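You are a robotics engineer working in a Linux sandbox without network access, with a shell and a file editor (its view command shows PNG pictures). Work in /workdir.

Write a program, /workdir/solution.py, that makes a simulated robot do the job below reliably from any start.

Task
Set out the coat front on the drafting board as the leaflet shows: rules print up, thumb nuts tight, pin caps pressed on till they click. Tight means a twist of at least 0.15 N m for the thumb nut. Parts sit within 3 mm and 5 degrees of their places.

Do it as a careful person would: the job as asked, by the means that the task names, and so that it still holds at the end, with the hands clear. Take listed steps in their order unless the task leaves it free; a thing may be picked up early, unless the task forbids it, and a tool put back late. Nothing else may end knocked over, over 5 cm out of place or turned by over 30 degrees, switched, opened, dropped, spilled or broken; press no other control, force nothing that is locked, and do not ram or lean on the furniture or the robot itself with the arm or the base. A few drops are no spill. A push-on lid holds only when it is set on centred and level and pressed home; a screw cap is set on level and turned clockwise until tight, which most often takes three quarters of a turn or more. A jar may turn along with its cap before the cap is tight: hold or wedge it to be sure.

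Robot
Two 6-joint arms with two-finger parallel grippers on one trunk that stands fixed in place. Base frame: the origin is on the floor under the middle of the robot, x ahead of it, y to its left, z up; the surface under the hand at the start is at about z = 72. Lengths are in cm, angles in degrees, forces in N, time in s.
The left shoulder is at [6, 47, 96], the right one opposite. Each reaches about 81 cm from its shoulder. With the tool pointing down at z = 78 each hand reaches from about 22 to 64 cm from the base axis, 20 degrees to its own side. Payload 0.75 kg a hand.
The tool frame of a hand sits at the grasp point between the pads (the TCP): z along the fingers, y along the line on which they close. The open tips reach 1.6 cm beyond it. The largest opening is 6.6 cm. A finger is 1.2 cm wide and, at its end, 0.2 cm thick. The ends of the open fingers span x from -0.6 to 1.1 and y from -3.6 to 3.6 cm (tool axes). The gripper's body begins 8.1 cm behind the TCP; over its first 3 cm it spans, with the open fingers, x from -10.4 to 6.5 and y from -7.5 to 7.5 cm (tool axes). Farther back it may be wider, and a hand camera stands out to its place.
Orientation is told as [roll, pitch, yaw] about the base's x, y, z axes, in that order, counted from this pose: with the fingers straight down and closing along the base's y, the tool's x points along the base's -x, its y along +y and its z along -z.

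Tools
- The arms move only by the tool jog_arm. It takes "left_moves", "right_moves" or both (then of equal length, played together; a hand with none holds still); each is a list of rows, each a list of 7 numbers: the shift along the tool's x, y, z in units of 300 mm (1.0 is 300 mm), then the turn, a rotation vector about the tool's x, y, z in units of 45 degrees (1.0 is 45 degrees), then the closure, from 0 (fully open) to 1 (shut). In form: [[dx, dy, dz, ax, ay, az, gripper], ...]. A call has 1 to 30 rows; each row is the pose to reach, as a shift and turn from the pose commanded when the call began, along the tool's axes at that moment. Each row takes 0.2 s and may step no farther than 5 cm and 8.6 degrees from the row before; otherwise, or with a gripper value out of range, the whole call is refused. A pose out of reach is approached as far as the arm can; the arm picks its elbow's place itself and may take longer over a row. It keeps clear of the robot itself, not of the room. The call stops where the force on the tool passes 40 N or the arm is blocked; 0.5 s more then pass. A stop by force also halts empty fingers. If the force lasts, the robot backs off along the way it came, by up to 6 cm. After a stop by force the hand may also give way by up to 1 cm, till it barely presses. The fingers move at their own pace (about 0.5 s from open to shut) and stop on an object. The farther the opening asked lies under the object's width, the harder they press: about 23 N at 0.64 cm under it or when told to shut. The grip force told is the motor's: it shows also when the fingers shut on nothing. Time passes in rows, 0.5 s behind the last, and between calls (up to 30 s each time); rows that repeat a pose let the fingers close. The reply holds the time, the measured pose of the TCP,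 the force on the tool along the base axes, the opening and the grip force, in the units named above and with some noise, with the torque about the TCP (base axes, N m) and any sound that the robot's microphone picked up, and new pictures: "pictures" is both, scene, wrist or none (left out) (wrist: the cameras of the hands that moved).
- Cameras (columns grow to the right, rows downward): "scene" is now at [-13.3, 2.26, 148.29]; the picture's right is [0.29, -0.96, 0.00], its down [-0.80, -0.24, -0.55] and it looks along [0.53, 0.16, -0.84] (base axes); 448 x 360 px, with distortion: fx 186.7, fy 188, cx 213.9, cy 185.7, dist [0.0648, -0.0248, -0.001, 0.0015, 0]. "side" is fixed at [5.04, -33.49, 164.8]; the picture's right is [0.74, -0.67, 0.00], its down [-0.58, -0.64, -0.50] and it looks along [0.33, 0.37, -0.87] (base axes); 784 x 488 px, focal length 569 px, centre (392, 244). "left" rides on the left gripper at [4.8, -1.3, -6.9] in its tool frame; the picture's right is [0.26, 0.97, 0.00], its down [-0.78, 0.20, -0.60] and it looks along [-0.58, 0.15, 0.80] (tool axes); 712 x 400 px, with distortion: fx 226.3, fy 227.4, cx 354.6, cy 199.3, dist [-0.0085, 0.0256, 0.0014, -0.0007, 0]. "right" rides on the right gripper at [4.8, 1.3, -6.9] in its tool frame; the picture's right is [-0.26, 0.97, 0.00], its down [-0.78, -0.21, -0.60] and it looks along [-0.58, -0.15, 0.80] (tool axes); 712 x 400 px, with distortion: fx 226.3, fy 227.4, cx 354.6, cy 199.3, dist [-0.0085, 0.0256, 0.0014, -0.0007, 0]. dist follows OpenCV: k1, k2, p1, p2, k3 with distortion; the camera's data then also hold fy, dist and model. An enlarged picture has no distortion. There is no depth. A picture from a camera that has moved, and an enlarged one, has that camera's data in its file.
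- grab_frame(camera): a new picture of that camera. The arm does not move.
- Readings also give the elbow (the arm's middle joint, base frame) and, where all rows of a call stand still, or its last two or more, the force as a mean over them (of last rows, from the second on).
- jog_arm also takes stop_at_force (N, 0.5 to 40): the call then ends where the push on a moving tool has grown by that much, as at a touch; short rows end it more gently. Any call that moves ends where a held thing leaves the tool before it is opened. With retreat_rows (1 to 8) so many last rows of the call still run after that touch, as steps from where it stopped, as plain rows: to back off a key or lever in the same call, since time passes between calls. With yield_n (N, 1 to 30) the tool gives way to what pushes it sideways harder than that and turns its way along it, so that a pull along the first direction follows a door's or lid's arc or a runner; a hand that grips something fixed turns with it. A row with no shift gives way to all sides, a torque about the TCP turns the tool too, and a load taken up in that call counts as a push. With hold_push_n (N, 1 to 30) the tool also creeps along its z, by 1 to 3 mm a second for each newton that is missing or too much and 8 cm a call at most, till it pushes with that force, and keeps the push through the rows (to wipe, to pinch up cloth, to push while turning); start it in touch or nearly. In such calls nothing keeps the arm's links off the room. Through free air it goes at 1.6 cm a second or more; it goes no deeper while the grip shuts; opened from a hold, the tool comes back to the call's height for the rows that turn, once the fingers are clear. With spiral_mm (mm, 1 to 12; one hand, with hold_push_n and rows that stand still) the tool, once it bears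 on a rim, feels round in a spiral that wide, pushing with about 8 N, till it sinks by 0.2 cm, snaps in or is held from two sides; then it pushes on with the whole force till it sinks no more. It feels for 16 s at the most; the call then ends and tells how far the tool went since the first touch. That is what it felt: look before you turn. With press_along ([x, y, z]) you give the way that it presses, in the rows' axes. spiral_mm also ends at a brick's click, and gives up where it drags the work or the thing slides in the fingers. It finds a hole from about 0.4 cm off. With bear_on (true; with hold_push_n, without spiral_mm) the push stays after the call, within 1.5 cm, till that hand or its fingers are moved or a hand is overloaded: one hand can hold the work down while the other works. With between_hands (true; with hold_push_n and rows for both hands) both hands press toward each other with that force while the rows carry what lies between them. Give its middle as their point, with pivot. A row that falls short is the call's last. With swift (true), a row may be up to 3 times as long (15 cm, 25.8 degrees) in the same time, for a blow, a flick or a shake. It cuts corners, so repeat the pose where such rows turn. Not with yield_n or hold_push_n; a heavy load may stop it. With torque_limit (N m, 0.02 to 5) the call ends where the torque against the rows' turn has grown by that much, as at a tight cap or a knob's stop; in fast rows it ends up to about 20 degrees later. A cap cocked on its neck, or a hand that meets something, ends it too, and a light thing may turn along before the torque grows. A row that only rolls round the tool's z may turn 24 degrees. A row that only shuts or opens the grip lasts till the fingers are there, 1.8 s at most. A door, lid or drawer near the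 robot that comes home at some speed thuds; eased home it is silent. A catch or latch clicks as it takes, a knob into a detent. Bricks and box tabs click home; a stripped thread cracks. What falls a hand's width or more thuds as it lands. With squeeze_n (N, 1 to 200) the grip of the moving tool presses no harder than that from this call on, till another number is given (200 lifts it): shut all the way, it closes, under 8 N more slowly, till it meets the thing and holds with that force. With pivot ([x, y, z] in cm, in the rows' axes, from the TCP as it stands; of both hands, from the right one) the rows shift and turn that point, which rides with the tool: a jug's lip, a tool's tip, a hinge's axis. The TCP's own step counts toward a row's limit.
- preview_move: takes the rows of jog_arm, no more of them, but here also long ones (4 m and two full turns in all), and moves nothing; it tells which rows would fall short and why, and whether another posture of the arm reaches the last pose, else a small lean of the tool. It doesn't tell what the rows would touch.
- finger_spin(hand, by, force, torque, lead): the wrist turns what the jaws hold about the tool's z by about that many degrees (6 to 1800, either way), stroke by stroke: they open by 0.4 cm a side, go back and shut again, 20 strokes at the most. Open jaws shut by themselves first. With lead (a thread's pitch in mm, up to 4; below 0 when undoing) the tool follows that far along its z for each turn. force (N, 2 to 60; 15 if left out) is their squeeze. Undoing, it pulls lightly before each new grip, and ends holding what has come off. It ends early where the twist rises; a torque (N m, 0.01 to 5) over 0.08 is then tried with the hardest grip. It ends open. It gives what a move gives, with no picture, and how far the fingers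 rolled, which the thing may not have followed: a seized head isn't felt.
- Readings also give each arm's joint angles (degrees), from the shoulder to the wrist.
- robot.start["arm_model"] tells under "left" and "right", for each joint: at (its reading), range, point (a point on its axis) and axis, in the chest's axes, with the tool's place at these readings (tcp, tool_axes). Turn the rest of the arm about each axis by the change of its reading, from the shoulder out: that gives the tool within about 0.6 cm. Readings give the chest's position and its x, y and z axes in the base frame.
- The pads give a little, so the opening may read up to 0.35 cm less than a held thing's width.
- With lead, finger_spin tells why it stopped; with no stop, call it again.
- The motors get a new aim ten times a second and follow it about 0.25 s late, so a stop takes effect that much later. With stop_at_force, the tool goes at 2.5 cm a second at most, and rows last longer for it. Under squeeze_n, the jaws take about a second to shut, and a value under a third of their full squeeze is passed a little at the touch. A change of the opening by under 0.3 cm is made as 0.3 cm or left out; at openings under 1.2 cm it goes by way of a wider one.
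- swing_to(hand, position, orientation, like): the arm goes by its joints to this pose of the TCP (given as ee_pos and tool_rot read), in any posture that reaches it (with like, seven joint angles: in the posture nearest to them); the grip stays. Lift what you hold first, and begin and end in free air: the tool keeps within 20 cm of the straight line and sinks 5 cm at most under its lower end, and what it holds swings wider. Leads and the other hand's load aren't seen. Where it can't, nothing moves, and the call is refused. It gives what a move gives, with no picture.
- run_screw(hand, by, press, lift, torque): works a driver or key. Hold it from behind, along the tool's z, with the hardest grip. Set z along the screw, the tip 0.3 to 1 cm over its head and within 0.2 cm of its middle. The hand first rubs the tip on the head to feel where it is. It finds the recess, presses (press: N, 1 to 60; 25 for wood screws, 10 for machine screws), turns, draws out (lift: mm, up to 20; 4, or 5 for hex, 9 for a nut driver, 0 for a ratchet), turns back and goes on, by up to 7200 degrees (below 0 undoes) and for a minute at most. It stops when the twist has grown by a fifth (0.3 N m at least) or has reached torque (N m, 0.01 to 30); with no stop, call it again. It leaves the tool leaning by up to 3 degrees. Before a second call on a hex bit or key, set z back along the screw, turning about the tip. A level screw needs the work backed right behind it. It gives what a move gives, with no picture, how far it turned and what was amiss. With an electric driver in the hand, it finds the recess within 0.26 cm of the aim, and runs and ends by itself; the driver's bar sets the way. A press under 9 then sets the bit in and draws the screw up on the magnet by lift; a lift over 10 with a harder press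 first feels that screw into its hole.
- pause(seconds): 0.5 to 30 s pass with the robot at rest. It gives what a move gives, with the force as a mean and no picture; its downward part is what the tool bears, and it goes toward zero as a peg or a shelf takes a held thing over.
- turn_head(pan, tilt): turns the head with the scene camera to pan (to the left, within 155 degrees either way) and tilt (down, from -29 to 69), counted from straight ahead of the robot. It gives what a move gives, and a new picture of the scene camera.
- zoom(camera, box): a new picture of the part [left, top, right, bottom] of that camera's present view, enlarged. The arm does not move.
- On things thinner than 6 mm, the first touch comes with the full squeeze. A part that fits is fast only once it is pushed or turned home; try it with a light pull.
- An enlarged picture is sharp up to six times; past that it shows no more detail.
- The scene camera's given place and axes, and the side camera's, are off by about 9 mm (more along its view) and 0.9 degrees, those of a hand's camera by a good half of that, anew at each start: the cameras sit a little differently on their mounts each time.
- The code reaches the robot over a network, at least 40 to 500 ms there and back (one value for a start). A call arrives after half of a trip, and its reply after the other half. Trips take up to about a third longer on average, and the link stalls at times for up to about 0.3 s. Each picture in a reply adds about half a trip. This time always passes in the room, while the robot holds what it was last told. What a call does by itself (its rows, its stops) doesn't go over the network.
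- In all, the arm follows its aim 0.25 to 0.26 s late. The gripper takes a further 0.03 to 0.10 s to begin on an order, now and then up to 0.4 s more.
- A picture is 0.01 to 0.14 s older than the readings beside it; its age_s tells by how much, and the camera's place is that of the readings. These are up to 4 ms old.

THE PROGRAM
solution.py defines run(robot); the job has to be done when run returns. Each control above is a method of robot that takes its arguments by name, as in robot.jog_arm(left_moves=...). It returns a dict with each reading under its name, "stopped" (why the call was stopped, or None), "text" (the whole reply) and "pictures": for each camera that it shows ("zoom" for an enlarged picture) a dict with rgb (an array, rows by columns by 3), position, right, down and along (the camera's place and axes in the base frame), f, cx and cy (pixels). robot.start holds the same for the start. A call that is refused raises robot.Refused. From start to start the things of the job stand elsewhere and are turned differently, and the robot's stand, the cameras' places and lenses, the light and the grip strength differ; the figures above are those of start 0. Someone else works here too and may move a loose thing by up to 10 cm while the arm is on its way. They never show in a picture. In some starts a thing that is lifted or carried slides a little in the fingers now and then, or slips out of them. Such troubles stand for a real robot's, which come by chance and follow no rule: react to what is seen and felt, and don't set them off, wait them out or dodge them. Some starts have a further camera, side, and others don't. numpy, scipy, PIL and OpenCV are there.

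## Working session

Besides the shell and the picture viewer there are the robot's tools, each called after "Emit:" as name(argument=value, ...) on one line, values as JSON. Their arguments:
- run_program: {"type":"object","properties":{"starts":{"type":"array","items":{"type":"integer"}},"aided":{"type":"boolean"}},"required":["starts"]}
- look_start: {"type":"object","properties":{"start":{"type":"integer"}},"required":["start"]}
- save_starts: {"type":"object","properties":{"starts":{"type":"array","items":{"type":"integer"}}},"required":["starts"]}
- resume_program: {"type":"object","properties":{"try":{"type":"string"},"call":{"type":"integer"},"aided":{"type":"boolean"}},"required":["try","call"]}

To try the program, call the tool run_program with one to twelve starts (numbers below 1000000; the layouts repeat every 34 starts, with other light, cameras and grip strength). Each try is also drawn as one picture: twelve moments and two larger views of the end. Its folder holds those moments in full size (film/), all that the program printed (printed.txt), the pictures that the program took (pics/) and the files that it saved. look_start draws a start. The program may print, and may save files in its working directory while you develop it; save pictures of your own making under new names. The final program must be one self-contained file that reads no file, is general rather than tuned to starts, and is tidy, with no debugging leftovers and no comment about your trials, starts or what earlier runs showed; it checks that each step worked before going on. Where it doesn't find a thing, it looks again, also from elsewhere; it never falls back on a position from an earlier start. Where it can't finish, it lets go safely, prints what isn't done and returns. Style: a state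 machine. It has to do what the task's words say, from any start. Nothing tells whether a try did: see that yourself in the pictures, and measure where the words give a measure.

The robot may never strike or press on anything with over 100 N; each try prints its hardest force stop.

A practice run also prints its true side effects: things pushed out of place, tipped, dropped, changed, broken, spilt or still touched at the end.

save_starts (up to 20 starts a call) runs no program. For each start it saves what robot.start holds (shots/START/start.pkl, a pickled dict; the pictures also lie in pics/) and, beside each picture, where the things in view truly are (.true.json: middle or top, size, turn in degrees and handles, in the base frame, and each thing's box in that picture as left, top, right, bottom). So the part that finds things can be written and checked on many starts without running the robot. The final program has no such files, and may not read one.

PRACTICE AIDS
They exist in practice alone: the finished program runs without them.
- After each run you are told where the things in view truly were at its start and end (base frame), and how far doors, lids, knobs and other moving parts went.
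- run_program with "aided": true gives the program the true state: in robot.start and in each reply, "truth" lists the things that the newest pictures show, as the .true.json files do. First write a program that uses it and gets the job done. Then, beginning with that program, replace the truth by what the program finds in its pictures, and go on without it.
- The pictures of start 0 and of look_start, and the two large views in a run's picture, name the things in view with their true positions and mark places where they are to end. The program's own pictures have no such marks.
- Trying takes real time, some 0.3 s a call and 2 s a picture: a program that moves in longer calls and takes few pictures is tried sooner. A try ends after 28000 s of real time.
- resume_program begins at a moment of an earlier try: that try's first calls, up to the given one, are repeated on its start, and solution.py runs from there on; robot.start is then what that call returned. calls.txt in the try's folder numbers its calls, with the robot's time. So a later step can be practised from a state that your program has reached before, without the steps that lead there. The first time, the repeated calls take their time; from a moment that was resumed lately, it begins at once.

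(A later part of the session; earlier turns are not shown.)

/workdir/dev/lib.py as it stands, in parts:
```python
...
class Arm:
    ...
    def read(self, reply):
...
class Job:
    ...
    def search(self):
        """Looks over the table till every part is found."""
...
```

```bash
cd /workdir && grep -n -B14 -A3 "103 N" runs/042_start56/out.txt | cut -c1-200; grep -n -B22 -A12 "103 N" runs/042_start56/text.txt | cut -c1-260 | grep -v "right_\|chest\|head"
```

```text
423-93 pocket rule refit 0.86 0.92 [ 0.38  0.43 -1.89 -0.   -0.06  0.19]
424-CHECK pocket rule 0.86 [ 0.39  0.64 -1.83  0.37  0.22 -1.96]
425-== checkpoint call 395 t 671.9 PRESS 5 pocket rule
426-  press left tilt 0 [ 0.42  0.83  1.6  -0.13 -0.22  0.11] [ 0.6 -1.  10.3]
427-   push 4 [ 0.52  0.83  1.6  -0.13 -0.22  0.21] [ 0.7 -1.2 13.1] False
428-   rubbed [ 0.82  0.85  1.5  -0.1  -0.3   0.71] [ 2.3 -1.8 13.2]
429-   push 4 [ 0.83  0.95  1.5  -0.2  -0.33  0.61] [ 0.1 -2.3 17.3] False
430-   rubbed [ 0.62  1.03  1.5  -0.12 -0.2   0.9 ] [-3.9  0.5 16.4]
431-  TOUCH pocket rule (-12.5, -6.5) -0.05
432-== CHECK call 404 t 696.0
433-94 pocket rule refit 0.96 1.00 [ 0.27  0.03 -1.23 -0.01 -0.23  0.19]
434-CHECK pocket rule 0.96 [ 0.28  0.24 -0.97  0.26 -0.18 -1.5 ]
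435-== checkpoint call 406 t 699.1 PRESS 5 pocket rule
436-  press left tilt 5 [ 0.3   0.27  1.13 -0.02 -0.   -0.06] [-1.4  0.5  6. ]
437:!! MISHAP <run_path>.Mishap: stopped in row 2 (left hand): the force on the tool passed its limit at 103 N (the readings are from after the stop); the commanded pose is now the measured one
438-!! SETBACK in PRESS pocket rule -> RECOVER
439-== RECOVER call 410 t 706.9
440-== checkpoint call 412 t 709.2 CHOOSE 5 pocket rule
8282-#410 jog_arm {'left_moves': (3, [0.0051, 0.001, 0.0116, -0.0021, 0.0084, 0.0003, 1.0])}
8283-time: 706.9
8284-left_ee_pos: [53.04, 35.68, 76.59]
8285-left_tool_rot: [2.7, 3.9, -0.5]
8286-left_contact_force: [4.7, -0.2, -1.0]
8287-left_ft_torque: [-0.1, -0.07, -0.07]
8288-left_opening: 0.0
8289-left_grasp_force: 0.2
8290-left_joint angles: [14.2, 44.1, 0.0, 80.2, -2.0, 60.1, 14.7]
8291-left_elbow: [30.39, 40.81, 113.38]
8300-left joints allow a turn about the tool's z of: [190.0, -160.0]
8304:stops so far: 1, the hardest at 103 N
8305:stopped in row 2 (left hand): the force on the tool passed its limit at 103 N (the readings are from after the stop); the commanded pose is now the measured one
8306-#411 jog_arm {'left_moves': (4, [-0.0033, 0.0048, -0.1593, 0.0033, -0.0229, -0.0115, 1.0])}
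8307-time: 708.3
8308-left_ee_pos: [52.85, 35.6, 80.35]
8309-left_tool_rot: [2.8, 4.0, -0.3]
8310-left_contact_force: [1.1, 1.0, -5.5]
8311-left_ft_torque: [0.04, -0.13, -0.15]
8312-left_opening: 0.0
8313-left_grasp_force: 0.0
8314-left_joint angles: [14.4, 39.9, 0.0, 80.0, -1.9, 64.8, 14.8]
8315-left_elbow: [29.11, 41.1, 115.2]
8324-left joints allow a turn about the tool's z of: [190.0, -160.0]
8328:stops so far: 1, the hardest at 103 N
8329-#412 swing_to {'hand': 'left', 'position': [52.85, 35.6, 80.35], 'orientation': [2.7999999999999994, 4.0, -0.3], 'like': [14.39759135841357, 39.860570561178015, 0.0, 80.05992322042532, -1.9282078956602147, 64.65247107369693, 14.894917922751917]}
8330-time: 709.2
8331-left_ee_pos: [52.7, 35.63, 79.92]
8332-left_tool_rot: [3.0, 4.6, -0.3]
8333-left_contact_force: [0.9, -0.4, 2.8]
8334-left_ft_torque: [-0.01, -0.07, -0.03]
8335-left_opening: 0.0
8336-left_grasp_force: 0.0
8337-left_joint angles: [14.4, 40.4, 0.0, 79.9, -1.9, 64.9, 14.8]
8338-left_elbow: [29.2, 41.01, 115.0]
8350:stops so far: 1, the hardest at 103 N
8351-#413 jog_arm {'left_moves': (2, [-0.0137, 0.0015, -0.1439, 0.0108, -0.0482, -0.0118, 1.0])}
8352-time: 710.2
8353-left_ee_pos: [52.7, 35.63, 82.51]
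8354-left_tool_rot: [3.0, 4.4, 0.0]
8355-left_contact_force: [-0.6, 0.1, -6.0]
8356-left_ft_torque: [-0.07, -0.08, -0.07]
8357-left_opening: 0.0
8358-left_grasp_force: 0.2
8359-left_joint angles: [14.4, 37.8, 0.0, 79.2, -1.9, 68.1, 15.1]
8360-left_elbow: [28.41, 41.19, 115.98]
8369-left joints allow a turn about the tool's z of: [190.0, -160.0]
8373:stops so far: 1, the hardest at 103 N
8374-#414 jog_arm {'left_moves': (17, [0.1496, 0.0462, -0.0268, 0.2495, 0.1135, -1.9906, 0.0]), 'pictures': 'wrist'}
8375-time: 714.3
8376-left_ee_pos: [48.67, 36.63, 84.27]
8377-left_tool_rot: [-0.6, 7.7, 89.3]
8378-left_contact_force: [11.6, -2.8, -2.7]
8379-left_ft_torque: [0.09, 0.04, -0.18]
8380-left_opening: 6.59
8381-left_grasp_force: 0.0
8382-left_joint angles: [10.3, 25.2, 0.0, 98.2, 9.2, 55.0, 94.4]
8383-left_elbow: [23.91, 43.8, 120.59]
8392-left joints allow a turn about the tool's z of: [270.0, -80.0]
8396:stops so far: 1, the hardest at 103 N
8397-#415 jog_arm {'left_moves': (19, [0.0324, -0.1237, 0.2678, -0.2123, -0.152, 2.2451, 1.0]), 'pictures': 'wrist'}
8398-time: 718.9
8399-left_ee_pos: [52.77, 35.07, 77.41]
8400-left_tool_rot: [2.5, 0.1, -10.6]
8401-left_contact_force: [-1.5, 0.5, 3.3]
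8402-left_ft_torque: [-0.06, 0.13, 0.19]
8403-left_opening: 0.0
8404-left_grasp_force: 22.4
8405-left_joint angles: [15.3, 40.6, 0.0, 85.2, -3.0, 54.6, 6.4]
8406-left_elbow: [29.19, 40.6, 114.89]
8415-left joints allow a turn about the tool's z of: [180.0, -170.0]
8419:stops so far: 1, the hardest at 103 N
8420-#416 jog_arm {'left_moves': (2, [-0.0038, 0.0176, 0.0207, 0.0038, -0.0042, -0.0177, 1.0])}
8421-time: 720.1
8422-left_ee_pos: [52.87, 35.02, 76.8]
8423-left_tool_rot: [2.4, -0.2, -10.7]
8424-left_contact_force: [-1.5, -0.1, 1.7]
8425-left_ft_torque: [0.04, 0.12, 0.06]
8426-left_opening: 0.0
8427-left_grasp_force: 22.2
8428-left_joint angles: [15.3, 41.3, 0.0, 85.2, -3.0, 53.5, 6.4]
8429-left_elbow: [29.41, 40.6, 114.62]
8438-left joints allow a turn about the tool's z of: [180.0, -170.0]
8442:stops so far: 1, the hardest at 103 N
8443-#417 jog_arm {'left_moves': (2, [-0.001, -0.0013, 0.0165, 0.0013, -0.002, 0.0007, 1.0])}
8444-time: 721.1
8445-left_ee_pos: [52.97, 34.96, 76.56]
8446-left_tool_rot: [2.4, -0.5, -10.7]
8447-left_contact_force: [-2.2, -0.3, 7.4]
8448-left_ft_torque: [0.02, 0.2, -0.02]
8449-left_opening: 0.0
8450-left_grasp_force: 22.0
8451-left_joint angles: [15.3, 41.6, 0.0, 85.3, -3.0, 52.9, 6.4]
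8452-left_elbow: [29.5, 40.59, 114.51]
8461-left joints allow a turn about the tool's z of: [180.0, -170.0]
8465:stops so far: 1, the hardest at 103 N
8466-#418 jog_arm {'left_moves': (3, [0.0072, -0.0001, 0.0113, -0.0005, 0.0104, 0.0002, 1.0])}
8467-time: 722.3
8468-left_ee_pos: [52.98, 34.96, 76.55]
8469-left_tool_rot: [2.3, -0.6, -10.7]
8470-left_contact_force: [-7.8, 0.7, 9.3]
8471-left_ft_torque: [0.0, -0.07, -0.02]
8472-left_opening: 0.0
8473-left_grasp_force: 21.8
8474-left_joint angles: [15.3, 41.5, 0.0, 85.3, -3.0, 52.9, 6.4]
8475-left_elbow: [29.5, 40.59, 114.51]
8484-left joints allow a turn about the tool's z of: [180.0, -170.0]
8488:stops so far: 1, the hardest at 103 N
8489-#419 jog_arm {'left_moves': (24, [0.0, 0.0, 0.0, 0.0, 0.0, 0.0, 1.0])}
8490-time: 727.8
8491-left_ee_pos: [53.2, 34.93, 76.6]
8492-left_tool_rot: [2.1, -1.1, -10.5]
8493-left_contact_force: [5.5, -2.4, 9.6]
8494-left_ft_torque: [0.01, 0.11, 0.12]
8495-left_opening: 0.0
8496-left_grasp_force: 21.3
8497-left_joint angles: [15.2, 41.6, 0.0, 85.2, -2.7, 52.4, 6.4]
8498-left_elbow: [29.5, 40.59, 114.51]
8507-left joints allow a turn about the tool's z of: [180.0, -170.0]
8511:stops so far: 1, the hardest at 103 N
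8512-#420 jog_arm {'left_moves': (3, [0.0072, -0.0, 0.0113, -0.0006, 0.0104, 0.0002, 1.0])}
8513-time: 729.0
8514-left_ee_pos: [53.19, 34.93, 76.6]
8515-left_tool_rot: [2.1, -1.1, -10.5]
8516-left_contact_force: [1.0, -1.2, 11.0]
8517-left_ft_torque: [-0.1, 0.18, 0.14]
8518-left_opening: 0.0
8519-left_grasp_force: 21.4
8520-left_joint angles: [15.2, 41.6, 0.0, 85.2, -2.7, 52.4, 6.3]
8521-left_elbow: [29.5, 40.59, 114.51]
8530-left joints allow a turn about the tool's z of: [180.0, -170.0]
8534:stops so far: 1, the hardest at 103 N
8535-#421 jog_arm {'left_moves': (24, [0.0, 0.0, 0.0, 0.0, 0.0, 0.0, 1.0])}
8536-time: 734.6
8537-left_ee_pos: [53.04, 34.99, 76.58]
8538-left_tool_rot: [2.1, -0.8, -10.5]
8539-left_contact_force: [-3.5, -0.9, 10.3]
8540-left_ft_torque: [-0.14, -0.04, 0.07]
8541-left_opening: 0.0
8542-left_grasp_force: 22.2
8543-left_joint angles: [15.2, 41.5, 0.0, 85.3, -2.7, 52.6, 6.2]
8544-left_elbow: [29.5, 40.59, 114.51]
8553-left joints allow a turn about the tool's z of: [180.0, -170.0]
8557:stops so far: 1, the hardest at 103 N
8558-#422 jog_arm {'left_moves': (2, [-0.0142, 0.0001, -0.0227, 0.001, -0.0209, -0.0004, 1.0])}
8559-time: 735.6
8560-left_ee_pos: [53.04, 34.99, 76.58]
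8561-left_tool_rot: [2.1, -0.7, -10.5]
8562-left_contact_force: [-2.9, -0.2, 6.3]
8563-left_ft_torque: [-0.16, 0.02, 0.09]
8564-left_opening: 0.0
8565-left_grasp_force: 22.0
8566-left_joint angles: [15.2, 41.6, 0.0, 85.2, -2.7, 52.8, 6.2]
8567-left_elbow: [29.5, 40.59, 114.51]
8576-left joints allow a turn about the tool's z of: [180.0, -170.0]
8580:stops so far: 1, the hardest at 103 N
8581-#423 jog_arm {'left_moves': (3, [-0.034, 0.0029, -0.1261, 0.0025, -0.0522, -0.0044, 1.0])}
8582-time: 736.8
8583-left_ee_pos: [53.14, 35.03, 78.61]
8584-left_tool_rot: [2.2, -0.5, -10.6]
8585-left_contact_force: [-0.7, -1.1, -5.2]
8586-left_ft_torque: [-0.07, -0.04, 0.08]
8587-left_opening: 0.0
8588-left_grasp_force: 21.9
8589-left_joint angles: [15.2, 39.5, 0.0, 84.6, -2.7, 55.6, 6.1]
8590-left_elbow: [28.9, 40.79, 115.4]
8599-left joints allow a turn about the tool's z of: [180.0, -170.0]
8603:stops so far: 1, the hardest at 103 N
8604-#424 jog_arm {'left_moves': (2, [-0.0048, 0.0039, -0.0848, -0.0026, 0.0042, -0.0032, 1.0])}
8605-time: 737.9
8606-left_ee_pos: [53.24, 35.11, 81.16]
8607-left_tool_rot: [2.5, -0.9, -10.4]
8608-left_contact_force: [0.8, -0.2, -4.4]
8609-left_ft_torque: [-0.09, -0.04, -0.04]
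8610-left_opening: 0.0
8611-left_grasp_force: 21.8
8612-left_joint angles: [15.2, 36.8, 0.0, 84.1, -3.0, 58.6, 6.2]
8613-left_elbow: [27.91, 41.09, 116.5]
8622-left joints allow a turn about the tool's z of: [180.0, -170.0]
8626:stops so far: 1, the hardest at 103 N
8627-#425 jog_arm {'left_moves': (18, [0.17, 0.0314, -0.0874, 0.1597, 0.1882, -2.2282, 0.0]), 'pictures': 'wrist'}
8628-time: 742.1
8629-left_ee_pos: [48.86, 36.6, 84.22]
8630-left_tool_rot: [-0.3, 7.6, 89.7]
8631-left_contact_force: [11.2, -2.2, -4.2]
8632-left_ft_torque: [-0.08, 0.0, -0.05]
8633-left_opening: 6.59
8634-left_grasp_force: 0.1
8635-left_joint angles: [10.3, 25.6, 0.0, 97.6, 9.1, 55.4, 94.8]
8636-left_elbow: [24.11, 43.69, 120.49]
8645-left joints allow a turn about the tool's z of: [270.0, -80.0]
8649:stops so far: 1, the hardest at 103 N
8650-#426 jog_arm {'left_moves': (9, [-0.5295, -0.0165, -0.023, -0.0295, -0.016, 0.014, 0.0]), 'pictures': 'wrist'}
8651-time: 744.7
8652-left_ee_pos: [49.1, 52.21, 83.25]
8653-left_tool_rot: [0.4, 7.6, 89.5]
8654-left_contact_force: [-10.7, -1.9, 0.6]
8655-left_ft_torque: [-0.01, -0.14, 0.16]
8656-left_opening: 6.59
8657-left_grasp_force: 0.2
8658-left_joint angles: [-10.3, 27.5, 0.0, 96.6, 8.8, 58.0, 74.4]
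8659-left_elbow: [24.78, 50.42, 119.89]
8668-left joints allow a turn about the tool's z of: [250.0, -100.0]
8672:stops so far: 1, the hardest at 103 N
8673-#427 jog_arm {'left_moves': (18, [0.0343, 0.1406, 0.1571, -0.1567, -0.1805, 2.0678, 0.4091]), 'pictures': 'wrist'}
8674-time: 749.1
8675-left_ee_pos: [45.03, 51.19, 78.4]
8676-left_tool_rot: [2.1, -0.1, -2.9]
8677-left_contact_force: [8.9, 1.1, -4.1]
8678-left_ft_torque: [-0.06, 0.03, 0.16]
8679-left_opening: 3.89
8680-left_grasp_force: 0.0
8681-left_joint angles: [-5.1, 26.3, 0.0, 110.6, -3.0, 42.8, -5.9]
8682-left_elbow: [24.48, 48.68, 120.3]
8691-left joints allow a turn about the tool's z of: [170.0, -180.0]
8695:stops so far: 1, the hardest at 103 N
8696-#428 jog_arm {'left_moves': (3, [-0.0197, -0.0033, 0.0928, 0.0065, 0.0086, 0.0014, 0.5])}
8697-time: 750.5
8698-left_ee_pos: [45.37, 51.1, 76.11]
8699-left_tool_rot: [1.8, 0.0, -3.3]
8700-left_contact_force: [-7.9, -0.6, 3.1]
8701-left_ft_torque: [0.04, 0.12, 0.03]
8702-left_opening: 3.29
8703-left_grasp_force: 0.1
8704-left_joint angles: [-5.1, 30.0, 0.0, 109.9, -2.8, 40.0, -6.3]
8705-left_elbow: [26.1, 48.81, 118.99]
8714-left joints allow a turn about the tool's z of: [170.0, -180.0]
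8718:stops so far: 1, the hardest at 103 N
8719-#429 jog_arm {'left_moves': (1, [-0.0, 0.0013, 0.0111, -0.002, 0.0, -0.0118, 0.5])}
8720-time: 751.3
8721-left_ee_pos: [45.49, 51.15, 75.82]
8722-left_tool_rot: [1.9, -0.3, -3.3]
8723-left_contact_force: [-6.9, 0.9, 2.5]
8724-left_ft_torque: [-0.07, 0.06, -0.01]
8725-left_opening: 3.29
8726-left_grasp_force: 0.0
8727-left_joint angles: [-5.1, 30.4, 0.0, 109.8, -2.9, 39.2, -6.1]
8728-left_elbow: [26.22, 48.82, 118.9]
8737-left joints allow a turn about the tool's z of: [170.0, -180.0]
8741:stops so far: 1, the hardest at 103 N
8742-#430 jog_arm {'left_moves': (2, [0.0236, -0.0042, 0.0206, 0.0032, 0.0195, 0.0011, 0.5])}
8743-time: 752.3
8744-left_ee_pos: [45.34, 51.15, 75.41]
8745-left_tool_rot: [1.9, 0.1, -3.2]
8746-left_contact_force: [0.3, 1.1, 3.1]
8747-left_ft_torque: [-0.01, -0.13, -0.08]
8748-left_opening: 3.29
8749-left_grasp_force: 0.1
8750-left_joint angles: [-5.1, 31.0, 0.0, 109.9, -3.0, 39.0, -6.0]
8751-left_elbow: [26.49, 48.79, 118.61]
8760-left joints allow a turn about the tool's z of: [170.0, -180.0]
8764:stops so far: 1, the hardest at 103 N
8765-#431 jog_arm {'left_moves': (1, [0.0009, -0.0016, 0.0117, 0.0028, 0.0012, 0.0096, 0.5])}
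8766-time: 753.1
8767-left_ee_pos: [45.29, 51.14, 75.16]
8768-left_tool_rot: [1.9, 0.0, -3.3]
8769-left_contact_force: [1.9, 0.9, 2.7]
8770-left_ft_torque: [-0.03, 0.13, 0.12]
8771-left_opening: 3.29
8772-left_grasp_force: 0.0
8773-left_joint angles: [-5.1, 31.3, 0.0, 110.0, -3.0, 38.5, -6.0]
8774-left_elbow: [26.59, 48.81, 118.49]
8783-left joints allow a turn about the tool's z of: [170.0, -180.0]
8787:stops so far: 1, the hardest at 103 N
8788-#432 jog_arm {'left_moves': (2, [-0.0251, 0.0039, -0.0003, -0.0028, -0.021, -0.0009, 0.5])}
8789-time: 754.1
8790-left_ee_pos: [45.44, 51.03, 74.87]
8791-left_tool_rot: [1.6, -0.1, -3.5]
8792-left_contact_force: [-8.4, -0.4, 4.3]
8793-left_ft_torque: [0.02, 0.11, 0.06]
8794-left_opening: 3.29
8795-left_grasp_force: 0.1
8796-left_joint angles: [-5.1, 31.8, 0.0, 109.7, -2.6, 38.2, -6.6]
8797-left_elbow: [26.79, 48.79, 118.3]
8806-left joints allow a turn about the tool's z of: [170.0, -180.0]
8810:stops so far: 1, the hardest at 103 N
8811-#433 jog_arm {'left_moves': (2, [0.0, 0.0, 0.0, 0.0, 0.0, 0.0, 1.0])}
8812-time: 755.3
8813-left_ee_pos: [45.57, 51.09, 74.85]
8814-left_tool_rot: [1.8, -0.4, -3.4]
8815-left_contact_force: [-4.9, 0.3, 3.8]
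8816-left_mean force: [-5.64, 0.12, 3.55]
8817-left_ft_torque: [-0.09, 0.13, -0.05]
8818-left_opening: 1.89
8819-left_grasp_force: 28.0
8820-left_joint angles: [-5.1, 31.9, 0.0, 109.6, -2.7, 37.9, -6.4]
8821-left_elbow: [26.79, 48.79, 118.3]
8831-left joints allow a turn about the tool's z of: [170.0, -180.0]
8835:stops so far: 1, the hardest at 103 N
8836-#434 jog_arm {'left_moves': (3, [-0.0181, 0.0074, -0.1161, -0.0078, -0.0336, -0.0034, 1.0])}
8837-time: 756.5
8838-left_ee_pos: [45.56, 51.14, 77.35]
8839-left_tool_rot: [2.0, -0.2, -3.4]
8840-left_contact_force: [-1.7, 0.7, -5.3]
8841-left_ft_torque: [-0.03, -0.1, -0.02]
8842-left_opening: 1.89
8843-left_grasp_force: 28.0
8844-left_joint angles: [-5.0, 28.4, 0.0, 109.5, -2.9, 41.7, -6.3]
8845-left_elbow: [25.4, 48.71, 119.61]
< truncated lines 318-12091 >
...59.0, -14.6]
31649-left_elbow: [18.1, 20.81, 106.2]
31658-left joints allow a turn about the tool's z of: [160.0, -190.0]
31662:stops so far: 1, the hardest at 103 N
31663-#1488 zoom {'camera': 'left', 'box': [252, 73, 459, 189]}
31664-3.44 times; it has an f, cx and cy of its own
31665-#1489 jog_arm {'left_moves': (3, [-0.0071, 0.0313, 0.0663, -0.013, -0.0185, -0.0273, 0.5606])}
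31666-time: 2683.0
31667-left_ee_pos: [32.43, -10.59, 76.19]
31668-left_tool_rot: [2.4, -14.7, -78.7]
31669-left_contact_force: [-9.0, 19.0, 3.6]
31670-left_ft_torque: [0.07, 0.13, -0.09]
31671-left_opening: 2.89
31672-left_grasp_force: 0.0
31673-left_joint angles: [65.0, 63.4, 0.0, 43.3, 1.3, 58.5, -14.0]
31674-left_elbow: [18.52, 20.29, 104.11]
31683-left joints allow a turn about the tool's z of: [160.0, -190.0]
31687:stops so far: 1, the hardest at 103 N
31688-#1490 jog_arm {'left_moves': (2, [-0.0132, -0.0252, -0.0292, 0.0018, -0.0102, 0.0312, 0.5606])}
31689-time: 2684.1
31690-left_ee_pos: [32.4, -10.42, 75.73]
31691-left_tool_rot: [2.8, -14.7, -79.2]
31692-left_contact_force: [11.0, -21.0, -6.0]
31693-left_ft_torque: [0.04, 0.07, 0.11]
31694-left_opening: 2.89
31695-left_grasp_force: 0.1
31696-left_joint angles: [65.1, 63.4, 0.0, 44.3, 1.0, 57.5, -14.2]
31697-left_elbow: [18.4, 20.3, 104.11]
31706-left joints allow a turn about the tool's z of: [160.0, -190.0]
31710:stops so far: 1, the hardest at 103 N
31711-#1491 jog_arm {'left_moves': (1, [-0.0159, 0.0013, -0.0142, 0.0011, -0.0135, -0.002, 0.5606])}
31712-time: 2684.9
31713-left_ee_pos: [32.32, -10.39, 75.86]
31714-left_tool_rot: [2.6, -14.5, -79.1]
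31715-left_contact_force: [-0.4, 2.0, -6.1]
31716-left_ft_torque: [-0.08, -0.08, 0.04]
31717-left_opening: 2.89
31718-left_grasp_force: 0.1
31719-left_joint angles: [65.1, 63.3, 0.0, 44.2, 1.1, 57.9, -14.2]
31720-left_elbow: [18.39, 20.29, 104.21]
31729-left joints allow a turn about the tool's z of: [160.0, -190.0]
31733:stops so far: 1, the hardest at 103 N
31734-#1492 jog_arm {'left_moves': (1, [0.0294, -0.006, 0.0535, 0.0074, 0.0269, -0.0012, 0.5606])}
31735-time: 2685.7
31736-left_ee_pos: [32.39, -10.56, 75.91]
31737-left_tool_rot: [2.6, -14.8, -79.1]
31738-left_contact_force: [-7.1, 17.6, 2.3]
31739-left_ft_torque: [0.08, 0.04, 0.05]
31740-left_opening: 2.89
31741-left_grasp_force: 0.0
31742-left_joint angles: [65.1, 63.5, 0.0, 43.7, 1.2, 57.9, -14.2]
31743-left_elbow: [18.39, 20.19, 104.11]
31752-left joints allow a turn about the tool's z of: [160.0, -190.0]
31756:stops so far: 1, the hardest at 103 N
31757-#1493 jog_arm {'left_moves': (2, [0.0225, -0.0052, 0.0222, 0.0048, 0.0182, 0.0, 0.5606])}
31758-time: 2686.7
31759-left_ee_pos: [32.29, -10.53, 75.59]
31760-left_tool_rot: [2.4, -14.7, -79.0]
31761-left_contact_force: [1.3, -3.1, 2.9]
31762-left_ft_torque: [0.02, 0.0, 0.06]
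31763-left_opening: 2.89
31764-left_grasp_force: 0.0
31765-left_joint angles: [65.1, 63.7, 0.0, 43.8, 1.3, 57.6, -14.3]
31766-left_elbow: [18.4, 20.2, 103.91]
31775-left joints allow a turn about the tool's z of: [160.0, -190.0]
31779:stops so far: 1, the hardest at 103 N
31780-#1494 jog_arm {'left_moves': (2, [0.0106, 0.0281, 0.0045, -0.0079, 0.0029, -0.0125, 0.5606])}
31781-time: 2687.7
31782-left_ee_pos: [32.16, -10.32, 75.07]
31783-left_tool_rot: [2.5, -14.5, -79.2]
31784-left_contact_force: [0.5, -3.1, 2.7]
31785-left_ft_torque: [0.04, 0.13, 0.07]
31786-left_opening: 2.89
31787-left_grasp_force: 0.1
31788-left_joint angles: [65.1, 63.7, 0.0, 44.9, 1.3, 56.8, -14.4]
31789-left_elbow: [18.4, 20.2, 103.91]
31798-left joints allow a turn about the tool's z of: [160.0, -190.0]
31802:stops so far: 1, the hardest at 103 N
31803-#1495 jog_arm {'left_moves': (1, [-0.0182, 0.0056, -0.0137, -0.0041, -0.0166, 0.0001, 0.5606])}
31804-time: 2688.6
31805-left_ee_pos: [32.24, -10.38, 75.33]
31806-left_tool_rot: [2.4, -14.2, -79.5]
31807-left_contact_force: [-9.9, 18.6, 3.6]
31808-left_ft_torque: [-0.02, -0.06, 0.08]
31809-left_opening: 2.89
31810-left_grasp_force: 0.0
31811-left_joint angles: [65.1, 64.0, 0.0, 43.8, 1.4, 57.9, -14.8]
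31812-left_elbow: [18.51, 20.2, 103.81]
31821-left joints allow a turn about the tool's z of: [160.0, -190.0]
31825:stops so far: 1, the hardest at 103 N
31826-#1496 jog_arm {'left_moves': (2, [0.0, 0.0, 0.0, 0.0, 0.0, 0.0, 1.0])}
31827-time: 2689.8
31828-left_ee_pos: [32.47, -10.4, 75.34]
31829-left_tool_rot: [2.4, -14.5, -79.3]
31830-left_contact_force: [-4.1, 8.8, 2.1]
31831-left_mean force: [-6.8, 12.3, 2.76]
31832-left_ft_torque: [0.06, -0.02, 0.05]
31833-left_opening: 1.46
31834-left_grasp_force: 28.4
31835-left_joint angles: [64.9, 64.1, 0.0, 43.7, 1.4, 57.7, -14.8]
31836-left_elbow: [18.6, 20.21, 103.81]
31846-left joints allow a turn about the tool's z of: [160.0, -190.0]
31850:stops so far: 1, the hardest at 103 N
31851-#1497 jog_arm {'left_moves': (3, [-0.0547, 0.0094, -0.1333, -0.0053, -0.032, -0.0075, 1.0])}
31852-time: 2691.0
31853-left_ee_pos: [32.62, -10.56, 78.0]
31854-left_tool_rot: [2.6, -14.8, -79.3]
31855-left_contact_force: [5.7, -14.0, -5.5]
31856-left_ft_torque: [0.07, -0.07, -0.07]
31857-left_opening: 1.46
31858-left_grasp_force: 28.2
31859-left_joint angles: [64.9, 61.8, 0.0, 43.0, 1.3, 60.3, -14.7]
31860-left_elbow: [18.39, 20.47, 104.89]
31869-left joints allow a turn about the tool's z of: [160.0, -190.0]
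31873:stops so far: 1, the hardest at 103 N
31874-#1498 jog_arm {'left_moves': (28, [1.3522, 0.4672, -0.3163, 0.0191, 0.0914, -0.1017, 1.0]), 'pictures': 'wrist'}
31875-time: 2697.3
31876-left_ee_pos: [38.24, 32.09, 78.35]
31877-left_tool_rot: [0.8, -13.6, -74.2]
31878-left_contact_force: [1.5, -1.8, 3.6]
31879-left_ft_torque: [0.06, 0.12, 0.02]
31880-left_opening: 1.46
31881-left_grasp_force: 27.4
31882-left_joint angles: [18.8, 19.0, 0.0, 126.4, 23.0, 28.2, -75.1]
31883-left_elbow: [20.61, 41.98, 122.39]
31892-left joints allow a turn about the tool's z of: [100.0, -250.0]
31896:stops so far: 1, the hardest at 103 N
31897-#1499 zoom {'camera': 'left', 'box': [234, 99, 460, 226]}
31898-3.14 times; it has an f, cx and cy of its own
31899-#1500 jog_arm {'left_moves': (2, [-0.0198, 0.0068, 0.0171, -0.0102, 0.0033, 0.0107, 1.0])}
31900-time: 2698.6
31901-left_ee_pos: [38.15, 32.09, 77.74]
31902-left_tool_rot: [0.8, -13.0, -74.1]
31903-left_contact_force: [-6.9, 3.8, 3.1]
31904-left_ft_torque: [-0.02, 0.14, -0.06]
31905-left_opening: 1.46
31906-left_grasp_force: 28.1
31907-left_joint angles: [19.2, 20.0, 0.0, 126.4, 22.4, 27.3, -74.3]
31908-left_elbow: [21.01, 41.81, 122.2]
31917-left joints allow a turn about the tool's z of: [100.0, -250.0]
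31921:stops so far: 1, the hardest at 103 N
31922-#1501 jog_arm {'left_moves': (1, [0.0, 0.0, 0.0, 0.0, 0.0, 0.0, 1.0]), 'pictures': 'wrist'}
31923-time: 2699.4
31924-left_ee_pos: [38.17, 32.08, 77.72]
31925-left_tool_rot: [0.8, -13.0, -74.1]
31926-left_contact_force: [-6.5, 4.3, 3.4]
31927-left_mean force: [-6.63, 3.85, 2.82]
31928-left_ft_torque: [-0.04, 0.1, -0.06]
31929-left_opening: 1.46
31930-left_grasp_force: 27.8
31931-left_joint angles: [19.2, 20.0, 0.0, 126.3, 22.4, 27.3, -74.3]
31932-left_elbow: [21.01, 41.81, 122.2]
31942-left joints allow a turn about the tool's z of: [100.0, -250.0]
31946:stops so far: 1, the hardest at 103 N
31947-#1502 zoom {'camera': 'left', 'box': [234, 99, 460, 226]}
31948-3.14 times; it has an f, cx and cy of its own
31949-#1503 jog_arm {'left_moves': (1, [0.0108, 0.0111, 0.0021, -0.0028, -0.0011, -0.0078, 1.0])}
31950-time: 2700.7
31951-left_ee_pos: [38.22, 32.05, 77.56]
31952-left_tool_rot: [0.8, -12.9, -74.5]
31953-left_contact_force: [-7.7, 1.7, 3.5]
31954-left_ft_torque: [-0.06, -0.06, 0.0]
31955-left_opening: 1.46
31956-left_grasp_force: 27.9
31957-left_joint angles: [19.2, 20.4, 0.0, 126.1, 22.5, 27.3, -74.8]
31958-left_elbow: [21.11, 41.69, 122.1]
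31967-left joints allow a turn about the tool's z of: [100.0, -250.0]
31971:stops so far: 1, the hardest at 103 N
31972-#1504 jog_arm {'left_moves': (1, [0.0166, -0.018, 0.0149, 0.0145, 0.0096, -0.006, 1.0])}
31973-time: 2701.4
31974-left_ee_pos: [38.25, 32.09, 77.35]
31975-left_tool_rot: [0.9, -13.0, -74.4]
31976-left_contact_force: [0.7, -0.9, 2.9]
31977-left_ft_torque: [0.01, -0.06, -0.01]
31978-left_opening: 1.46
31979-left_grasp_force: 27.7
31980-left_joint angles: [19.2, 20.8, 0.0, 126.2, 23.1, 26.7, -75.4]
31981-left_elbow: [21.29, 41.71, 121.9]
31990-left joints allow a turn about the tool's z of: [100.0, -250.0]
31994:stops so far: 1, the hardest at 103 N
31995-#1505 jog_arm {'left_moves': (1, [0.0014, 0.0004, 0.0095, -0.0003, -0.0008, 0.0005, 1.0])}
31996-time: 2702.3
31997-left_ee_pos: [38.19, 32.12, 77.02]
31998-left_tool_rot: [0.7, -12.9, -74.1]
31999-left_contact_force: [0.0, -1.6, 3.7]
32000-left_ft_torque: [0.02, 0.13, -0.01]
32001-left_opening: 1.46
32002-left_grasp_force: 27.7
32003-left_joint angles: [19.1, 21.2, 0.0, 126.2, 23.3, 26.3, -75.3]
32004-left_elbow: [21.48, 41.59, 121.8]
32013-left joints allow a turn about the tool's z of: [100.0, -250.0]
32017:stops so far: 1, the hardest at 103 N
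32018-#1506 jog_arm {'left_moves': (1, [-0.0117, 0.0167, 0.0041, -0.0139, -0.0105, 0.0037, 1.0])}
32019-time: 2703.1
32020-left_ee_pos: [38.23, 32.1, 76.77]
32021-left_tool_rot: [0.6, -12.9, -74.1]
32022-left_contact_force: [-6.5, 0.9, 2.9]
32023-left_ft_torque: [-0.06, 0.07, 0.12]
32024-left_opening: 1.46
32025-left_grasp_force: 28.3
32026-left_joint angles: [19.1, 21.8, 0.0, 126.1, 23.7, 26.0, -75.8]
32027-left_elbow: [21.8, 41.48, 121.61]
32036-left joints allow a turn about the tool's z of: [100.0, -250.0]
32040:stops so far: 1, the hardest at 103 N
32041-#1507 jog_arm {'left_moves': (2, [0.0161, -0.0192, 0.0155, 0.0155, 0.0105, -0.0023, 1.0])}
32042-time: 2704.1
32043-left_ee_pos: [38.25, 32.06, 76.39]
32044-left_tool_rot: [0.8, -13.2, -73.9]
32045-left_contact_force: [2.5, -1.5, 4.2]
32046-left_ft_torque: [0.04, 0.1, 0.0]
32047-left_opening: 1.46
32048-left_grasp_force: 27.7
32049-left_joint angles: [19.1, 22.4, 0.0, 126.3, 25.0, 25.1, -76.8]
32050-left_elbow: [21.99, 41.51, 121.49]
32059-left joints allow a turn about the tool's z of: [100.0, -250.0]
32063:stops so far: 1, the hardest at 103 N
32064-#1508 jog_arm {'left_moves': (1, [-0.0227, 0.0085, 0.0063, -0.0111, -0.0114, 0.0182, 1.0])}
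32065-time: 2704.9
32066-left_ee_pos: [38.23, 32.07, 76.22]
32067-left_tool_rot: [0.7, -13.1, -74.0]
32068-left_contact_force: [-6.3, 3.7, 5.9]
32069-left_ft_torque: [0.02, 0.18, -0.01]
32070-left_opening: 1.46
32071-left_grasp_force: 27.9
32072-left_joint angles: [19.1, 22.7, 0.0, 126.3, 25.0, 24.9, -77.0]
32073-left_elbow: [22.09, 41.39, 121.42]
32082-left joints allow a turn about the tool's z of: [100.0, -250.0]
32086:stops so far: 1, the hardest at 103 N
32087-#1509 jog_arm {'left_moves': (1, [0.0, -0.0, 0.0002, 0.0, -0.0, 0.0, 1.0]), 'pictures': 'wrist'}
32088-time: 2705.7
32089-left_ee_pos: [38.3, 32.04, 76.21]
32090-left_tool_rot: [0.7, -13.2, -74.0]
32091-left_contact_force: [-6.8, 3.2, 7.8]
32092-left_ft_torque: [-0.01, 0.14, 0.02]
32093-left_opening: 1.46
32094-left_grasp_force: 27.7
32095-left_joint angles: [19.1, 22.8, 0.0, 126.2, 25.1, 24.9, -77.1]
32096-left_elbow: [22.2, 41.4, 121.38]
32105-left joints allow a turn about the tool's z of: [100.0, -250.0]
32109:stops so far: 1, the hardest at 103 N
32110-#1510 zoom {'camera': 'left', 'box': [235, 99, 459, 225]}
32111-3.17 times; it has an f, cx and cy of its own
32112-#1511 jog_arm {'left_moves': (2, [0.0, 0.0, 0.0, 0.0, 0.0, 0.0, 0.5606])}
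32113-time: 2707.2
32114-left_ee_pos: [38.26, 32.0, 76.06]
32115-left_tool_rot: [0.7, -13.1, -74.0]
32116-left_contact_force: [-5.3, 3.3, 3.6]
32117-left_mean force: [-5.99, 3.03, 4.69]
32118-left_ft_torque: [0.02, 0.09, -0.02]
32119-left_opening: 2.86
32120-left_grasp_force: 0.0
32121-left_joint angles: [19.2, 23.1, 0.0, 126.1, 25.1, 24.7, -77.1]
32122-left_elbow: [22.3, 41.31, 121.3]
32132-left joints allow a turn about the tool's z of: [100.0, -250.0]
32136:stops so far: 1, the hardest at 103 N
32137-#1512 jog_arm {'left_moves': (3, [-0.0331, 0.0142, -0.1061, -0.0254, -0.0129, -0.0092, 0.5606])}
32138-time: 2708.7
32139-left_ee_pos: [38.36, 31.97, 78.73]
32140-left_tool_rot: [0.9, -13.0, -73.9]
32141-left_contact_force: [-0.1, 1.9, -5.6]
32142-left_ft_torque: [-0.04, 0.07, -0.04]
32143-left_opening: 2.86
32144-left_grasp_force: 0.0
32145-left_joint angles: [19.3, 18.5, 0.0, 125.8, 21.1, 29.0, -72.5]
32146-left_elbow: [20.31, 41.99, 122.5]
32155-left joints allow a turn about the tool's z of: [100.0, -240.0]
32159:stops so far: 1, the hardest at 103 N
32160-#1513 jog_arm {'left_moves': (3, [-0.0109, 0.0154, -0.0899, -0.0097, 0.0029, -0.0186, 0.5606])}
32161-time: 2709.9
32162-left_ee_pos: [38.43, 32.02, 81.33]
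32163-left_tool_rot: [1.2, -13.0, -74.0]
32164-left_contact_force: [-1.7, -0.2, -5.8]
32165-left_ft_torque: [-0.05, -0.08, -0.02]
32166-left_opening: 2.86
32167-left_grasp_force: 0.0
32168-left_joint angles: [19.3, 14.2, 0.0, 125.3, 18.2, 33.3, -69.2]
32169-left_elbow: [18.41, 42.6, 123.59]
32178-left joints allow a turn about the tool's z of: [100.0, -240.0]
32182:stops so far: 1, the hardest at 103 N
32183-#1514 jog_arm {'left_moves': (11, [-0.0173, -0.0106, 0.0328, 0.0159, 0.334, 0.0648, 0.0]), 'pictures': 'wrist'}
32184-time: 2712.7
32185-left_ee_pos: [38.86, 31.56, 81.24]
32186-left_tool_rot: [1.5, 1.6, -75.6]
32187-left_contact_force: [-7.1, 5.0, 1.2]
32188-left_ft_torque: [-0.09, -0.04, -0.08]
32189-left_opening: 6.56
32190-left_grasp_force: 0.2
32191-left_joint angles: [26.4, 18.5, 0.0, 116.8, -3.2, 44.6, -47.0]
32192-left_elbow: [19.6, 40.28, 122.5]
32201-left joints allow a turn about the tool's z of: [120.0, -220.0]
32205:stops so far: 1, the hardest at 103 N
32206-#1515 zoom {'camera': 'left', 'box': [256, 65, 439, 168]}
32207-3.87 times; it has an f, cx and cy of its own
32208-#1516 jog_arm {'left_moves': (16, [0.7147, -0.1138, -0.6432, -0.0304, 0.0219, -1.7149, 0.0])}
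32209-time: 2717.0
32210-left_ee_pos: [29.71, 50.44, 100.32]
32211-left_tool_rot: [3.0, -0.7, 0.7]
32212-left_contact_force: [-0.3, -1.3, -6.1]
32213-left_ft_torque: [0.1, -0.02, -0.12]
32214-left_opening: 6.56
32215-left_grasp_force: 0.0
32216-left_joint angles: [-5.8, -22.2, 0.0, 123.3, -2.9, 78.0, -4.6]
32217-left_elbow: [0.21, 46.39, 126.0]
32226-left joints allow a turn about the tool's z of: [170.0, -180.0]
32230:stops so far: 1, the hardest at 103 N
32231-#1517 swing_to {'hand': 'left', 'position': [29.71, 50.44, 100.32], 'orientation': [3.0, -0.7, 0.7000000000000001], 'like': [-5.816973617432803, -22.23675423955102, 0.0, 123.30876098849863, -2.9912573980676402, 77.97892958114105, -4.499750636683945]}
32232-time: 2717.8
32233-left_ee_pos: [29.66, 50.43, 100.24]
32234-left_tool_rot: [2.9, -0.5, 0.8]
32235-left_contact_force: [0.5, 0.0, 4.4]
32236-left_ft_torque: [0.0, 0.02, 0.04]
32237-left_opening: 6.56
32238-left_grasp_force: 0.1
32239-left_joint angles: [-5.8, -22.1, 0.0, 123.4, -2.9, 78.1, -4.4]
32240-left_elbow: [0.21, 46.39, 126.0]
32252:stops so far: 1, the hardest at 103 N
```

```bash
cd /workdir && cat > cl <<'EOF'
#!/usr/bin/env python3
# cl RUN FROM TO [hand]: one line for each call
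import sys,re
run,a,b=sys.argv[1],int(sys.argv[2]),int(sys.argv[3])
for blk in re.split(r'(?m)^#(?=\d+ )',open(f'/workdir/runs/{run}/text.txt').read())[1:]:
    n=int(blk.split()[0])
    if a<=n<=b:
        head=blk.splitlines()[0]; h='left' if 'left' in head else 'right'
        g=lambda k:(re.search(r'(?m)^'+k+r': (.*)',blk) or [0,''])[1]
        rows=re.search(r"_moves': \((\d+)",head)
        extra=[l[:110] for l in blk.splitlines()[1:] if l.startswith(('stopped','heard')) or 'reach' in l]
        print(n,head.split()[1],h[0],rows[1] if rows else '',g('time'),g(h+'_ee_pos'),g(h+'_tool_rot'),'F',g(h+'_contact_force'),'o',g(h+'_opening'),g(h+'_grasp_force'),*extra)
EOF
chmod +x cl; ./cl 042_start56 405 411; grep -h "force stops\|hardest" runs/0[34]*/printed.txt 2>/dev/null | head -3; grep -h "passed its limit" runs/*/out.txt | grep -o "at [0-9]* N" | sort -k2 -n | uniq -c | tail -12
```

```text
405 jog_arm l 2 697.1 [44.82, 35.36, 80.99] [1.5, 1.8, -80.0] F [-1.0, -0.3, -6.0] o 0.0 21.9
406 jog_arm l 7 699.1 [48.6, 34.11, 84.45] [1.5, 12.4, -90.2] F [-9.6, 5.2, 0.6] o 6.56 0.1
407 jog_arm l 18 703.6 [52.91, 35.18, 77.64] [2.3, 4.1, 0.0] F [2.0, -1.9, 3.0] o 0.0 19.6
408 jog_arm l 3 704.9 [52.82, 35.31, 76.82] [2.5, 4.4, 0.0] F [-0.9, -0.6, 3.0] o 0.0 20.7
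409 jog_arm l 2 705.9 [52.86, 35.25, 76.55] [2.4, 4.2, -0.4] F [-1.4, 0.5, 6.0] o 0.0 19.6
410 jog_arm l 3 706.9 [53.04, 35.68, 76.59] [2.7, 3.9, -0.5] F [4.7, -0.2, -1.0] o 0.0 0.2 stopped in row 2 (left hand): the force on the tool passed its limit at 103 N (the readings are from after the
411 jog_arm l 4 708.3 [52.85, 35.6, 80.35] [2.8, 4.0, -0.3] F [1.1, 1.0, -5.5] o 0.0 0.0
     30 at 40 N
      5 at 41 N
      4 at 42 N
      1 at 44 N
      1 at 49 N
      1 at 103 N
```

```bash
cd /workdir && ./lg 042_start40 "plan|INSERT|CHECK |TOUCH|!!|locate|press " 400 | cut -c1-150 | sed -n '/lapel/,$p' | head -60
```

```text
75 lapel rule locate 0.98 1.00 [45.73 44.64 73.49] [-0.06  0.09  2.72 -0.03  1.32  0.07]
plan left final [ 3.2  -3.45  1.  ] tilts [0, 0] hold [-4.18  0.    1.55] sweep 0 [0.94 0.46 0.48 0.  ]
== checkpoint call 394 t 706.6 INSERT 6 lapel rule
!! board doubted 107 58 [ 0.54  0.22  0.78 -0.55  0.11  0.24]
  INSERT lapel rule 0 True shift 0 off 1.07 height 1.66 of 0.85 [1.66 0.26]
!! board doubted 117 56 [ 0.32 -0.1   0.25 -0.26  0.2   0.06]
!! board doubted 106 46 [ 0.46 -0.13  0.03 -0.13  0.22 -0.02]
  INSERT lapel rule 1 True shift 0 off 0.20 height 1.23 of 0.85 [1.22 1.23]
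!! board doubted 110 53 [ 0.33 -0.58  0.09 -0.2   0.26 -0.06]
  INSERT lapel rule 2 True shift 0 off 0.14 height 0.70 of 0.85 [0.54 0.7 ]
== CHECK call 437 t 751.6
CHECK lapel rule 0.75 [-0.59 -0.75  2.61 -0.81 -0.75 -2.3 ]
!! board doubted 120 51 [-0.19 -0.25  0.33 -0.39 -0.08 -0.16]
  press left tilt 0 [ 0.55 -0.06  0.04 -0.2  -0.09  0.16] [ 0.5 -1.7  6.9]
  TOUCH lapel rule (-7.1, -6.5) 0.10
== CHECK call 448 t 779.2
CHECK lapel rule 0.86 [-0.49  1.11 -0.4  -0.94  1.    0.64]
86 armhole template locate 0.96 0.93 [ 51.44 -23.18  73.57] [-1.22  0.13  1.7   0.68  0.16  0.04]
plan right transfer [12.94 -8.49  0.  ] tilts [5, 5] hold [-0.06 -3.13  1.57] sweep 0 [3.92 0.23 0.37 3.32]
!! SETBACK in SET_DOWN armhole template -> PLAN
plan left final [7.8 6.5 1. ] tilts [5, 5] hold [-0.06 -3.13  1.57] sweep 0 [0.32 0.25 0.07 0.  ]
== checkpoint call 480 t 844.9 INSERT 7 armhole template
  INSERT armhole template 0 True shift 0 off 0.10 height 1.28 of 0.85 [1.28 1.28]
  INSERT armhole template 1 True shift 0 off 0.06 height 1.35 of 0.85 [1.3  1.35]
  INSERT armhole template 2 True shift 0.35 off 0.49 height 1.39 of 0.85 [1.37 1.39]
  INSERT armhole template 3 True shift -0.35 off 0.19 height 1.28 of 0.85 [1.22 1.28]
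  INSERT armhole template 4 True shift 0.65 off 0.74 height 1.39 of 0.85 [1.39 1.38]
  INSERT armhole template 5 True shift 0 off 0.07 height 0.26 of 0.85 [0.08 0.26]
== CHECK call 548 t 913.4
CHECK armhole template 0.76 [-0.02  0.29  3.86 -0.73  0.33  3.54]
  press left tilt 0 [-0.58  0.05 -0.7   0.05  0.    0.33] [-0.3 -0.3  4.4]
  TOUCH armhole template (2.1, 6.5) -0.29
== CHECK call 560 t 941.0
CHECK armhole template 0.76 [ 0.63  0.14  4.01 -0.21  0.19  2.36]
  press left tilt 5 [-0.21  0.4  -1.75  0.13  0.26 -0.01] [-0.2  0.5  3.5]
  TOUCH armhole template (2.1, 6.5) -0.09
== CHECK call 571 t 965.5
CHECK armhole template 0.81 [0.41 0.02 3.98 0.12 0.05 2.04]
!! board doubted 110 67 [-0.25 -0.79  0.14  0.17 -0.17  0.35]
  press left tilt 5 [ 0.53 -0.89  0.71 -0.34 -0.22  0.01] [0.5 0.5 3.6]
  TOUCH armhole template (2.1, 6.5) -0.37
== CHECK call 587 t 994.7
CHECK armhole template 0.77 [ 0.61  0.41  4.62 -0.13  0.46  2.99]
  press left tilt 0 [-0.33  0.27 -0.34  0.1   0.09 -0.05] [ 1.7 -0.8  3.6]
  TOUCH armhole template (2.1, 6.5) -0.19
== CHECK call 599 t 1021.8
CHECK armhole template 0.58 [ 0.53  0.52  4.6  -0.6   0.58  3.83]
!! board doubted 101 65 [-0.11 -0.82  0.38  0.23  0.06  0.46]
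  press left tilt 0 [-1.84 -0.35 -0.55  0.05  0.12  0.08] [ 3.2 -1.   3.4]
  TOUCH armhole template (2.1, 6.5) -0.34
== CHECK call 610 t 1049.4
CHECK armhole template 0.59 [ 0.28  0.62  5.01 -0.56  0.66  3.94]
!! SETBACK in CHECK armhole template -> LOCATE
109 armhole template locate 0.64 0.91 [45.27  8.24 75.46] [-0.16  0.74  4.59  0.54 -0.83 -0.39]
plan left final [7.8 6.5 1. ] tilts [0, 0] hold [-0.19 -3.16  1.55] sweep 0 [0.08 0.04 0.04 0.  ]
!! SETBACK in PICK armhole template -> LOCATE
111 armhole template locate 0.60 0.95 [45.26  8.24 75.54] [-0.43 -0.73  0.52  1.02 -0.81  0.98]
plan left final [7.8 6.5 1. ] tilts [0, 0] hold [ 2.23 -2.04  1.55] sweep 0 [0.35 0.2  0.14 0.  ]
!! SETBACK in PICK armhole template -> LOCATE
!! board doubted 251 163 [-0.33 -0.52 -0.09  0.15  0.02  0.11]
```

```bash
cd /workdir && ./lg 042_start40 "plan|INSERT|CHECK |TOUCH|!!|locate" 400 | cut -c1-150 | sed -n '1,/lapel/p' | grep -v "^==" | head -50; ls runs/042_start40/film | head -20
```

```text
28 long rule locate 0.99 1.00 [45.69 49.82 73.53] [-2.92 -2.39  6.29 -0.03  1.68  0.46]
plan left final [0.5 6.5 0. ] tilts [0, 0] hold [-1.48  0.    1.55] sweep 0 [1.07 0.52 0.55 0.  ]
  INSERT long rule 0 True shift 0 off 0.09 height 0.14 of 1.35 [0.14 0.12 0.09 0.04]
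CHECK long rule 0.98 [ 0.25  0.33 -0.97  0.29  0.33 -0.83  0.34  0.33 -0.58  0.41  0.32 -0.27]
34 long rule locate 0.99 1.00 [45.59 55.   73.55] [-0.21 -0.09  0.07 -0.   -0.04 -0.02]
plan left final [ 0.5 -6.5  0. ] tilts [0, 0] hold [-1.48  0.    1.55] sweep 0 [1.08 0.51 0.57 0.  ]
  INSERT long rule 0 True shift 0 off 0.09 height 0.30 of 1.35 [0.11 0.15 0.22 0.3 ]
CHECK long rule 0.97 [ 0.29  0.41 -0.49  0.3   0.41 -0.43  0.32  0.41 -0.33  0.35  0.41 -0.2 ]
40 top rule locate 0.98 1.00 [45.9  39.5  73.56] [ 0.01  0.58  0.48 -0.01  0.09  0.08]
plan left final [13.5  0.   0.5] tilts [0, 0] hold [-2.72  0.    1.55] sweep 0 [0.3  0.16 0.13 0.  ]
  INSERT top rule 0 True shift 0 off 0.12 height 0.23 of 0.85 [0.23 0.19 0.15]
CHECK top rule 0.98 [ 0.66 -0.76 -0.55  0.67 -0.62 -0.5   0.67 -0.46 -0.45]
  TOUCH top rule (13.5, -6.5) 0.02
CHECK top rule 0.98 [ 0.71 -0.4  -1.01  0.7  -0.43 -0.87  0.7  -0.45 -0.7 ]
47 chest rule locate 0.79 0.94 [ 50.9  -12.7   73.56] [-1.27 -0.31  3.11  0.01  1.21 -0.09]
plan right transfer [ 4.51 -0.01  0.5 ] tilts [15, 15] hold [-6.21  0.    1.73] sweep 0 [5.24 0.86 1.16 3.23]
!! SETBACK in SET_DOWN chest rule -> PLAN
plan left final [2.1 0.  0.5] tilts [0, 0] hold [-1.71  0.    1.55] sweep 0 [0.23 0.13 0.1  0.  ]
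  INSERT chest rule 0 True shift 0 off 0.11 height -0.05 of 0.85 [-0.13 -0.05]
CHECK chest rule 0.88 [ 0.17 -1.21 -1.98  0.17 -1.09 -0.94]
55 waist rule locate 0.96 1.00 [50.98 -7.61 73.5 ] [-2.59 -0.46  4.65  0.01  1.98  0.32]
plan right transfer [ 6.02 -5.    1.  ] tilts [10, 10] hold [-4.03  0.    1.68] sweep 0 [4.26 0.39 0.56 3.32]
!! SETBACK in SET_DOWN waist rule -> PLAN
plan left final [-7.1 -0.   0.5] tilts [0, 0] hold [-1.71  0.    1.55] sweep 0 [0.32 0.2  0.11 0.  ]
  INSERT waist rule 0 True shift 0 off 0.14 height 1.64 of 0.85 [1.64 1.11]
  INSERT waist rule 1 True shift 0 off 0.08 height -0.07 of 0.85 [-0.09 -0.07]
CHECK waist rule 0.97 [ 0.44 -0.55 -0.85  0.44 -0.53 -1.2 ]
65 pocket rule locate 0.98 1.00 [ 50.82 -17.6   73.52] [-3.71  1.97  5.68 -0.    0.93 -0.94]
plan right transfer [ 6.02 -5.    1.  ] tilts [10, 10] hold [-4.03  0.    1.68] sweep 0 [4.26 0.38 0.55 3.33]
!! SETBACK in SET_DOWN pocket rule -> PLAN
plan left final [-12.5   0.    0.5] tilts [0, 0] hold [-1.71  0.    1.55] sweep 0 [0.33 0.2  0.13 0.  ]
  INSERT pocket rule 0 True shift 0 off 0.12 height 0.47 of 0.85 [0.47 0.18]
!! board doubted 397 258 [-0.25 -0.14 -0.12 -0.02 -0.22  0.04]
CHECK pocket rule 0.86 [ 0.27 -1.46 -1.87  0.3  -0.85 -1.25]
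  TOUCH pocket rule (-12.5, -6.5) 0.00
CHECK pocket rule 0.93 [ 0.7  -1.12 -1.44  0.72 -0.65 -0.95]
  TOUCH pocket rule (-12.5, 6.5) -0.00
CHECK pocket rule 0.98 [-0.52 -0.54 -1.21 -0.52 -0.6  -1.1 ]
75 lapel rule locate 0.98 1.00 [45.73 44.64 73.49] [-0.06  0.09  2.72 -0.03  1.32  0.07]
00_0s.png
01_85s.png
02_156s.png
03_312s.png
04_599s.png
05_922s.png
06_1138s.png
07_1564s.png
08_2147s.png
09_2797s.png
10_3101s.png
11_3437s.png
```

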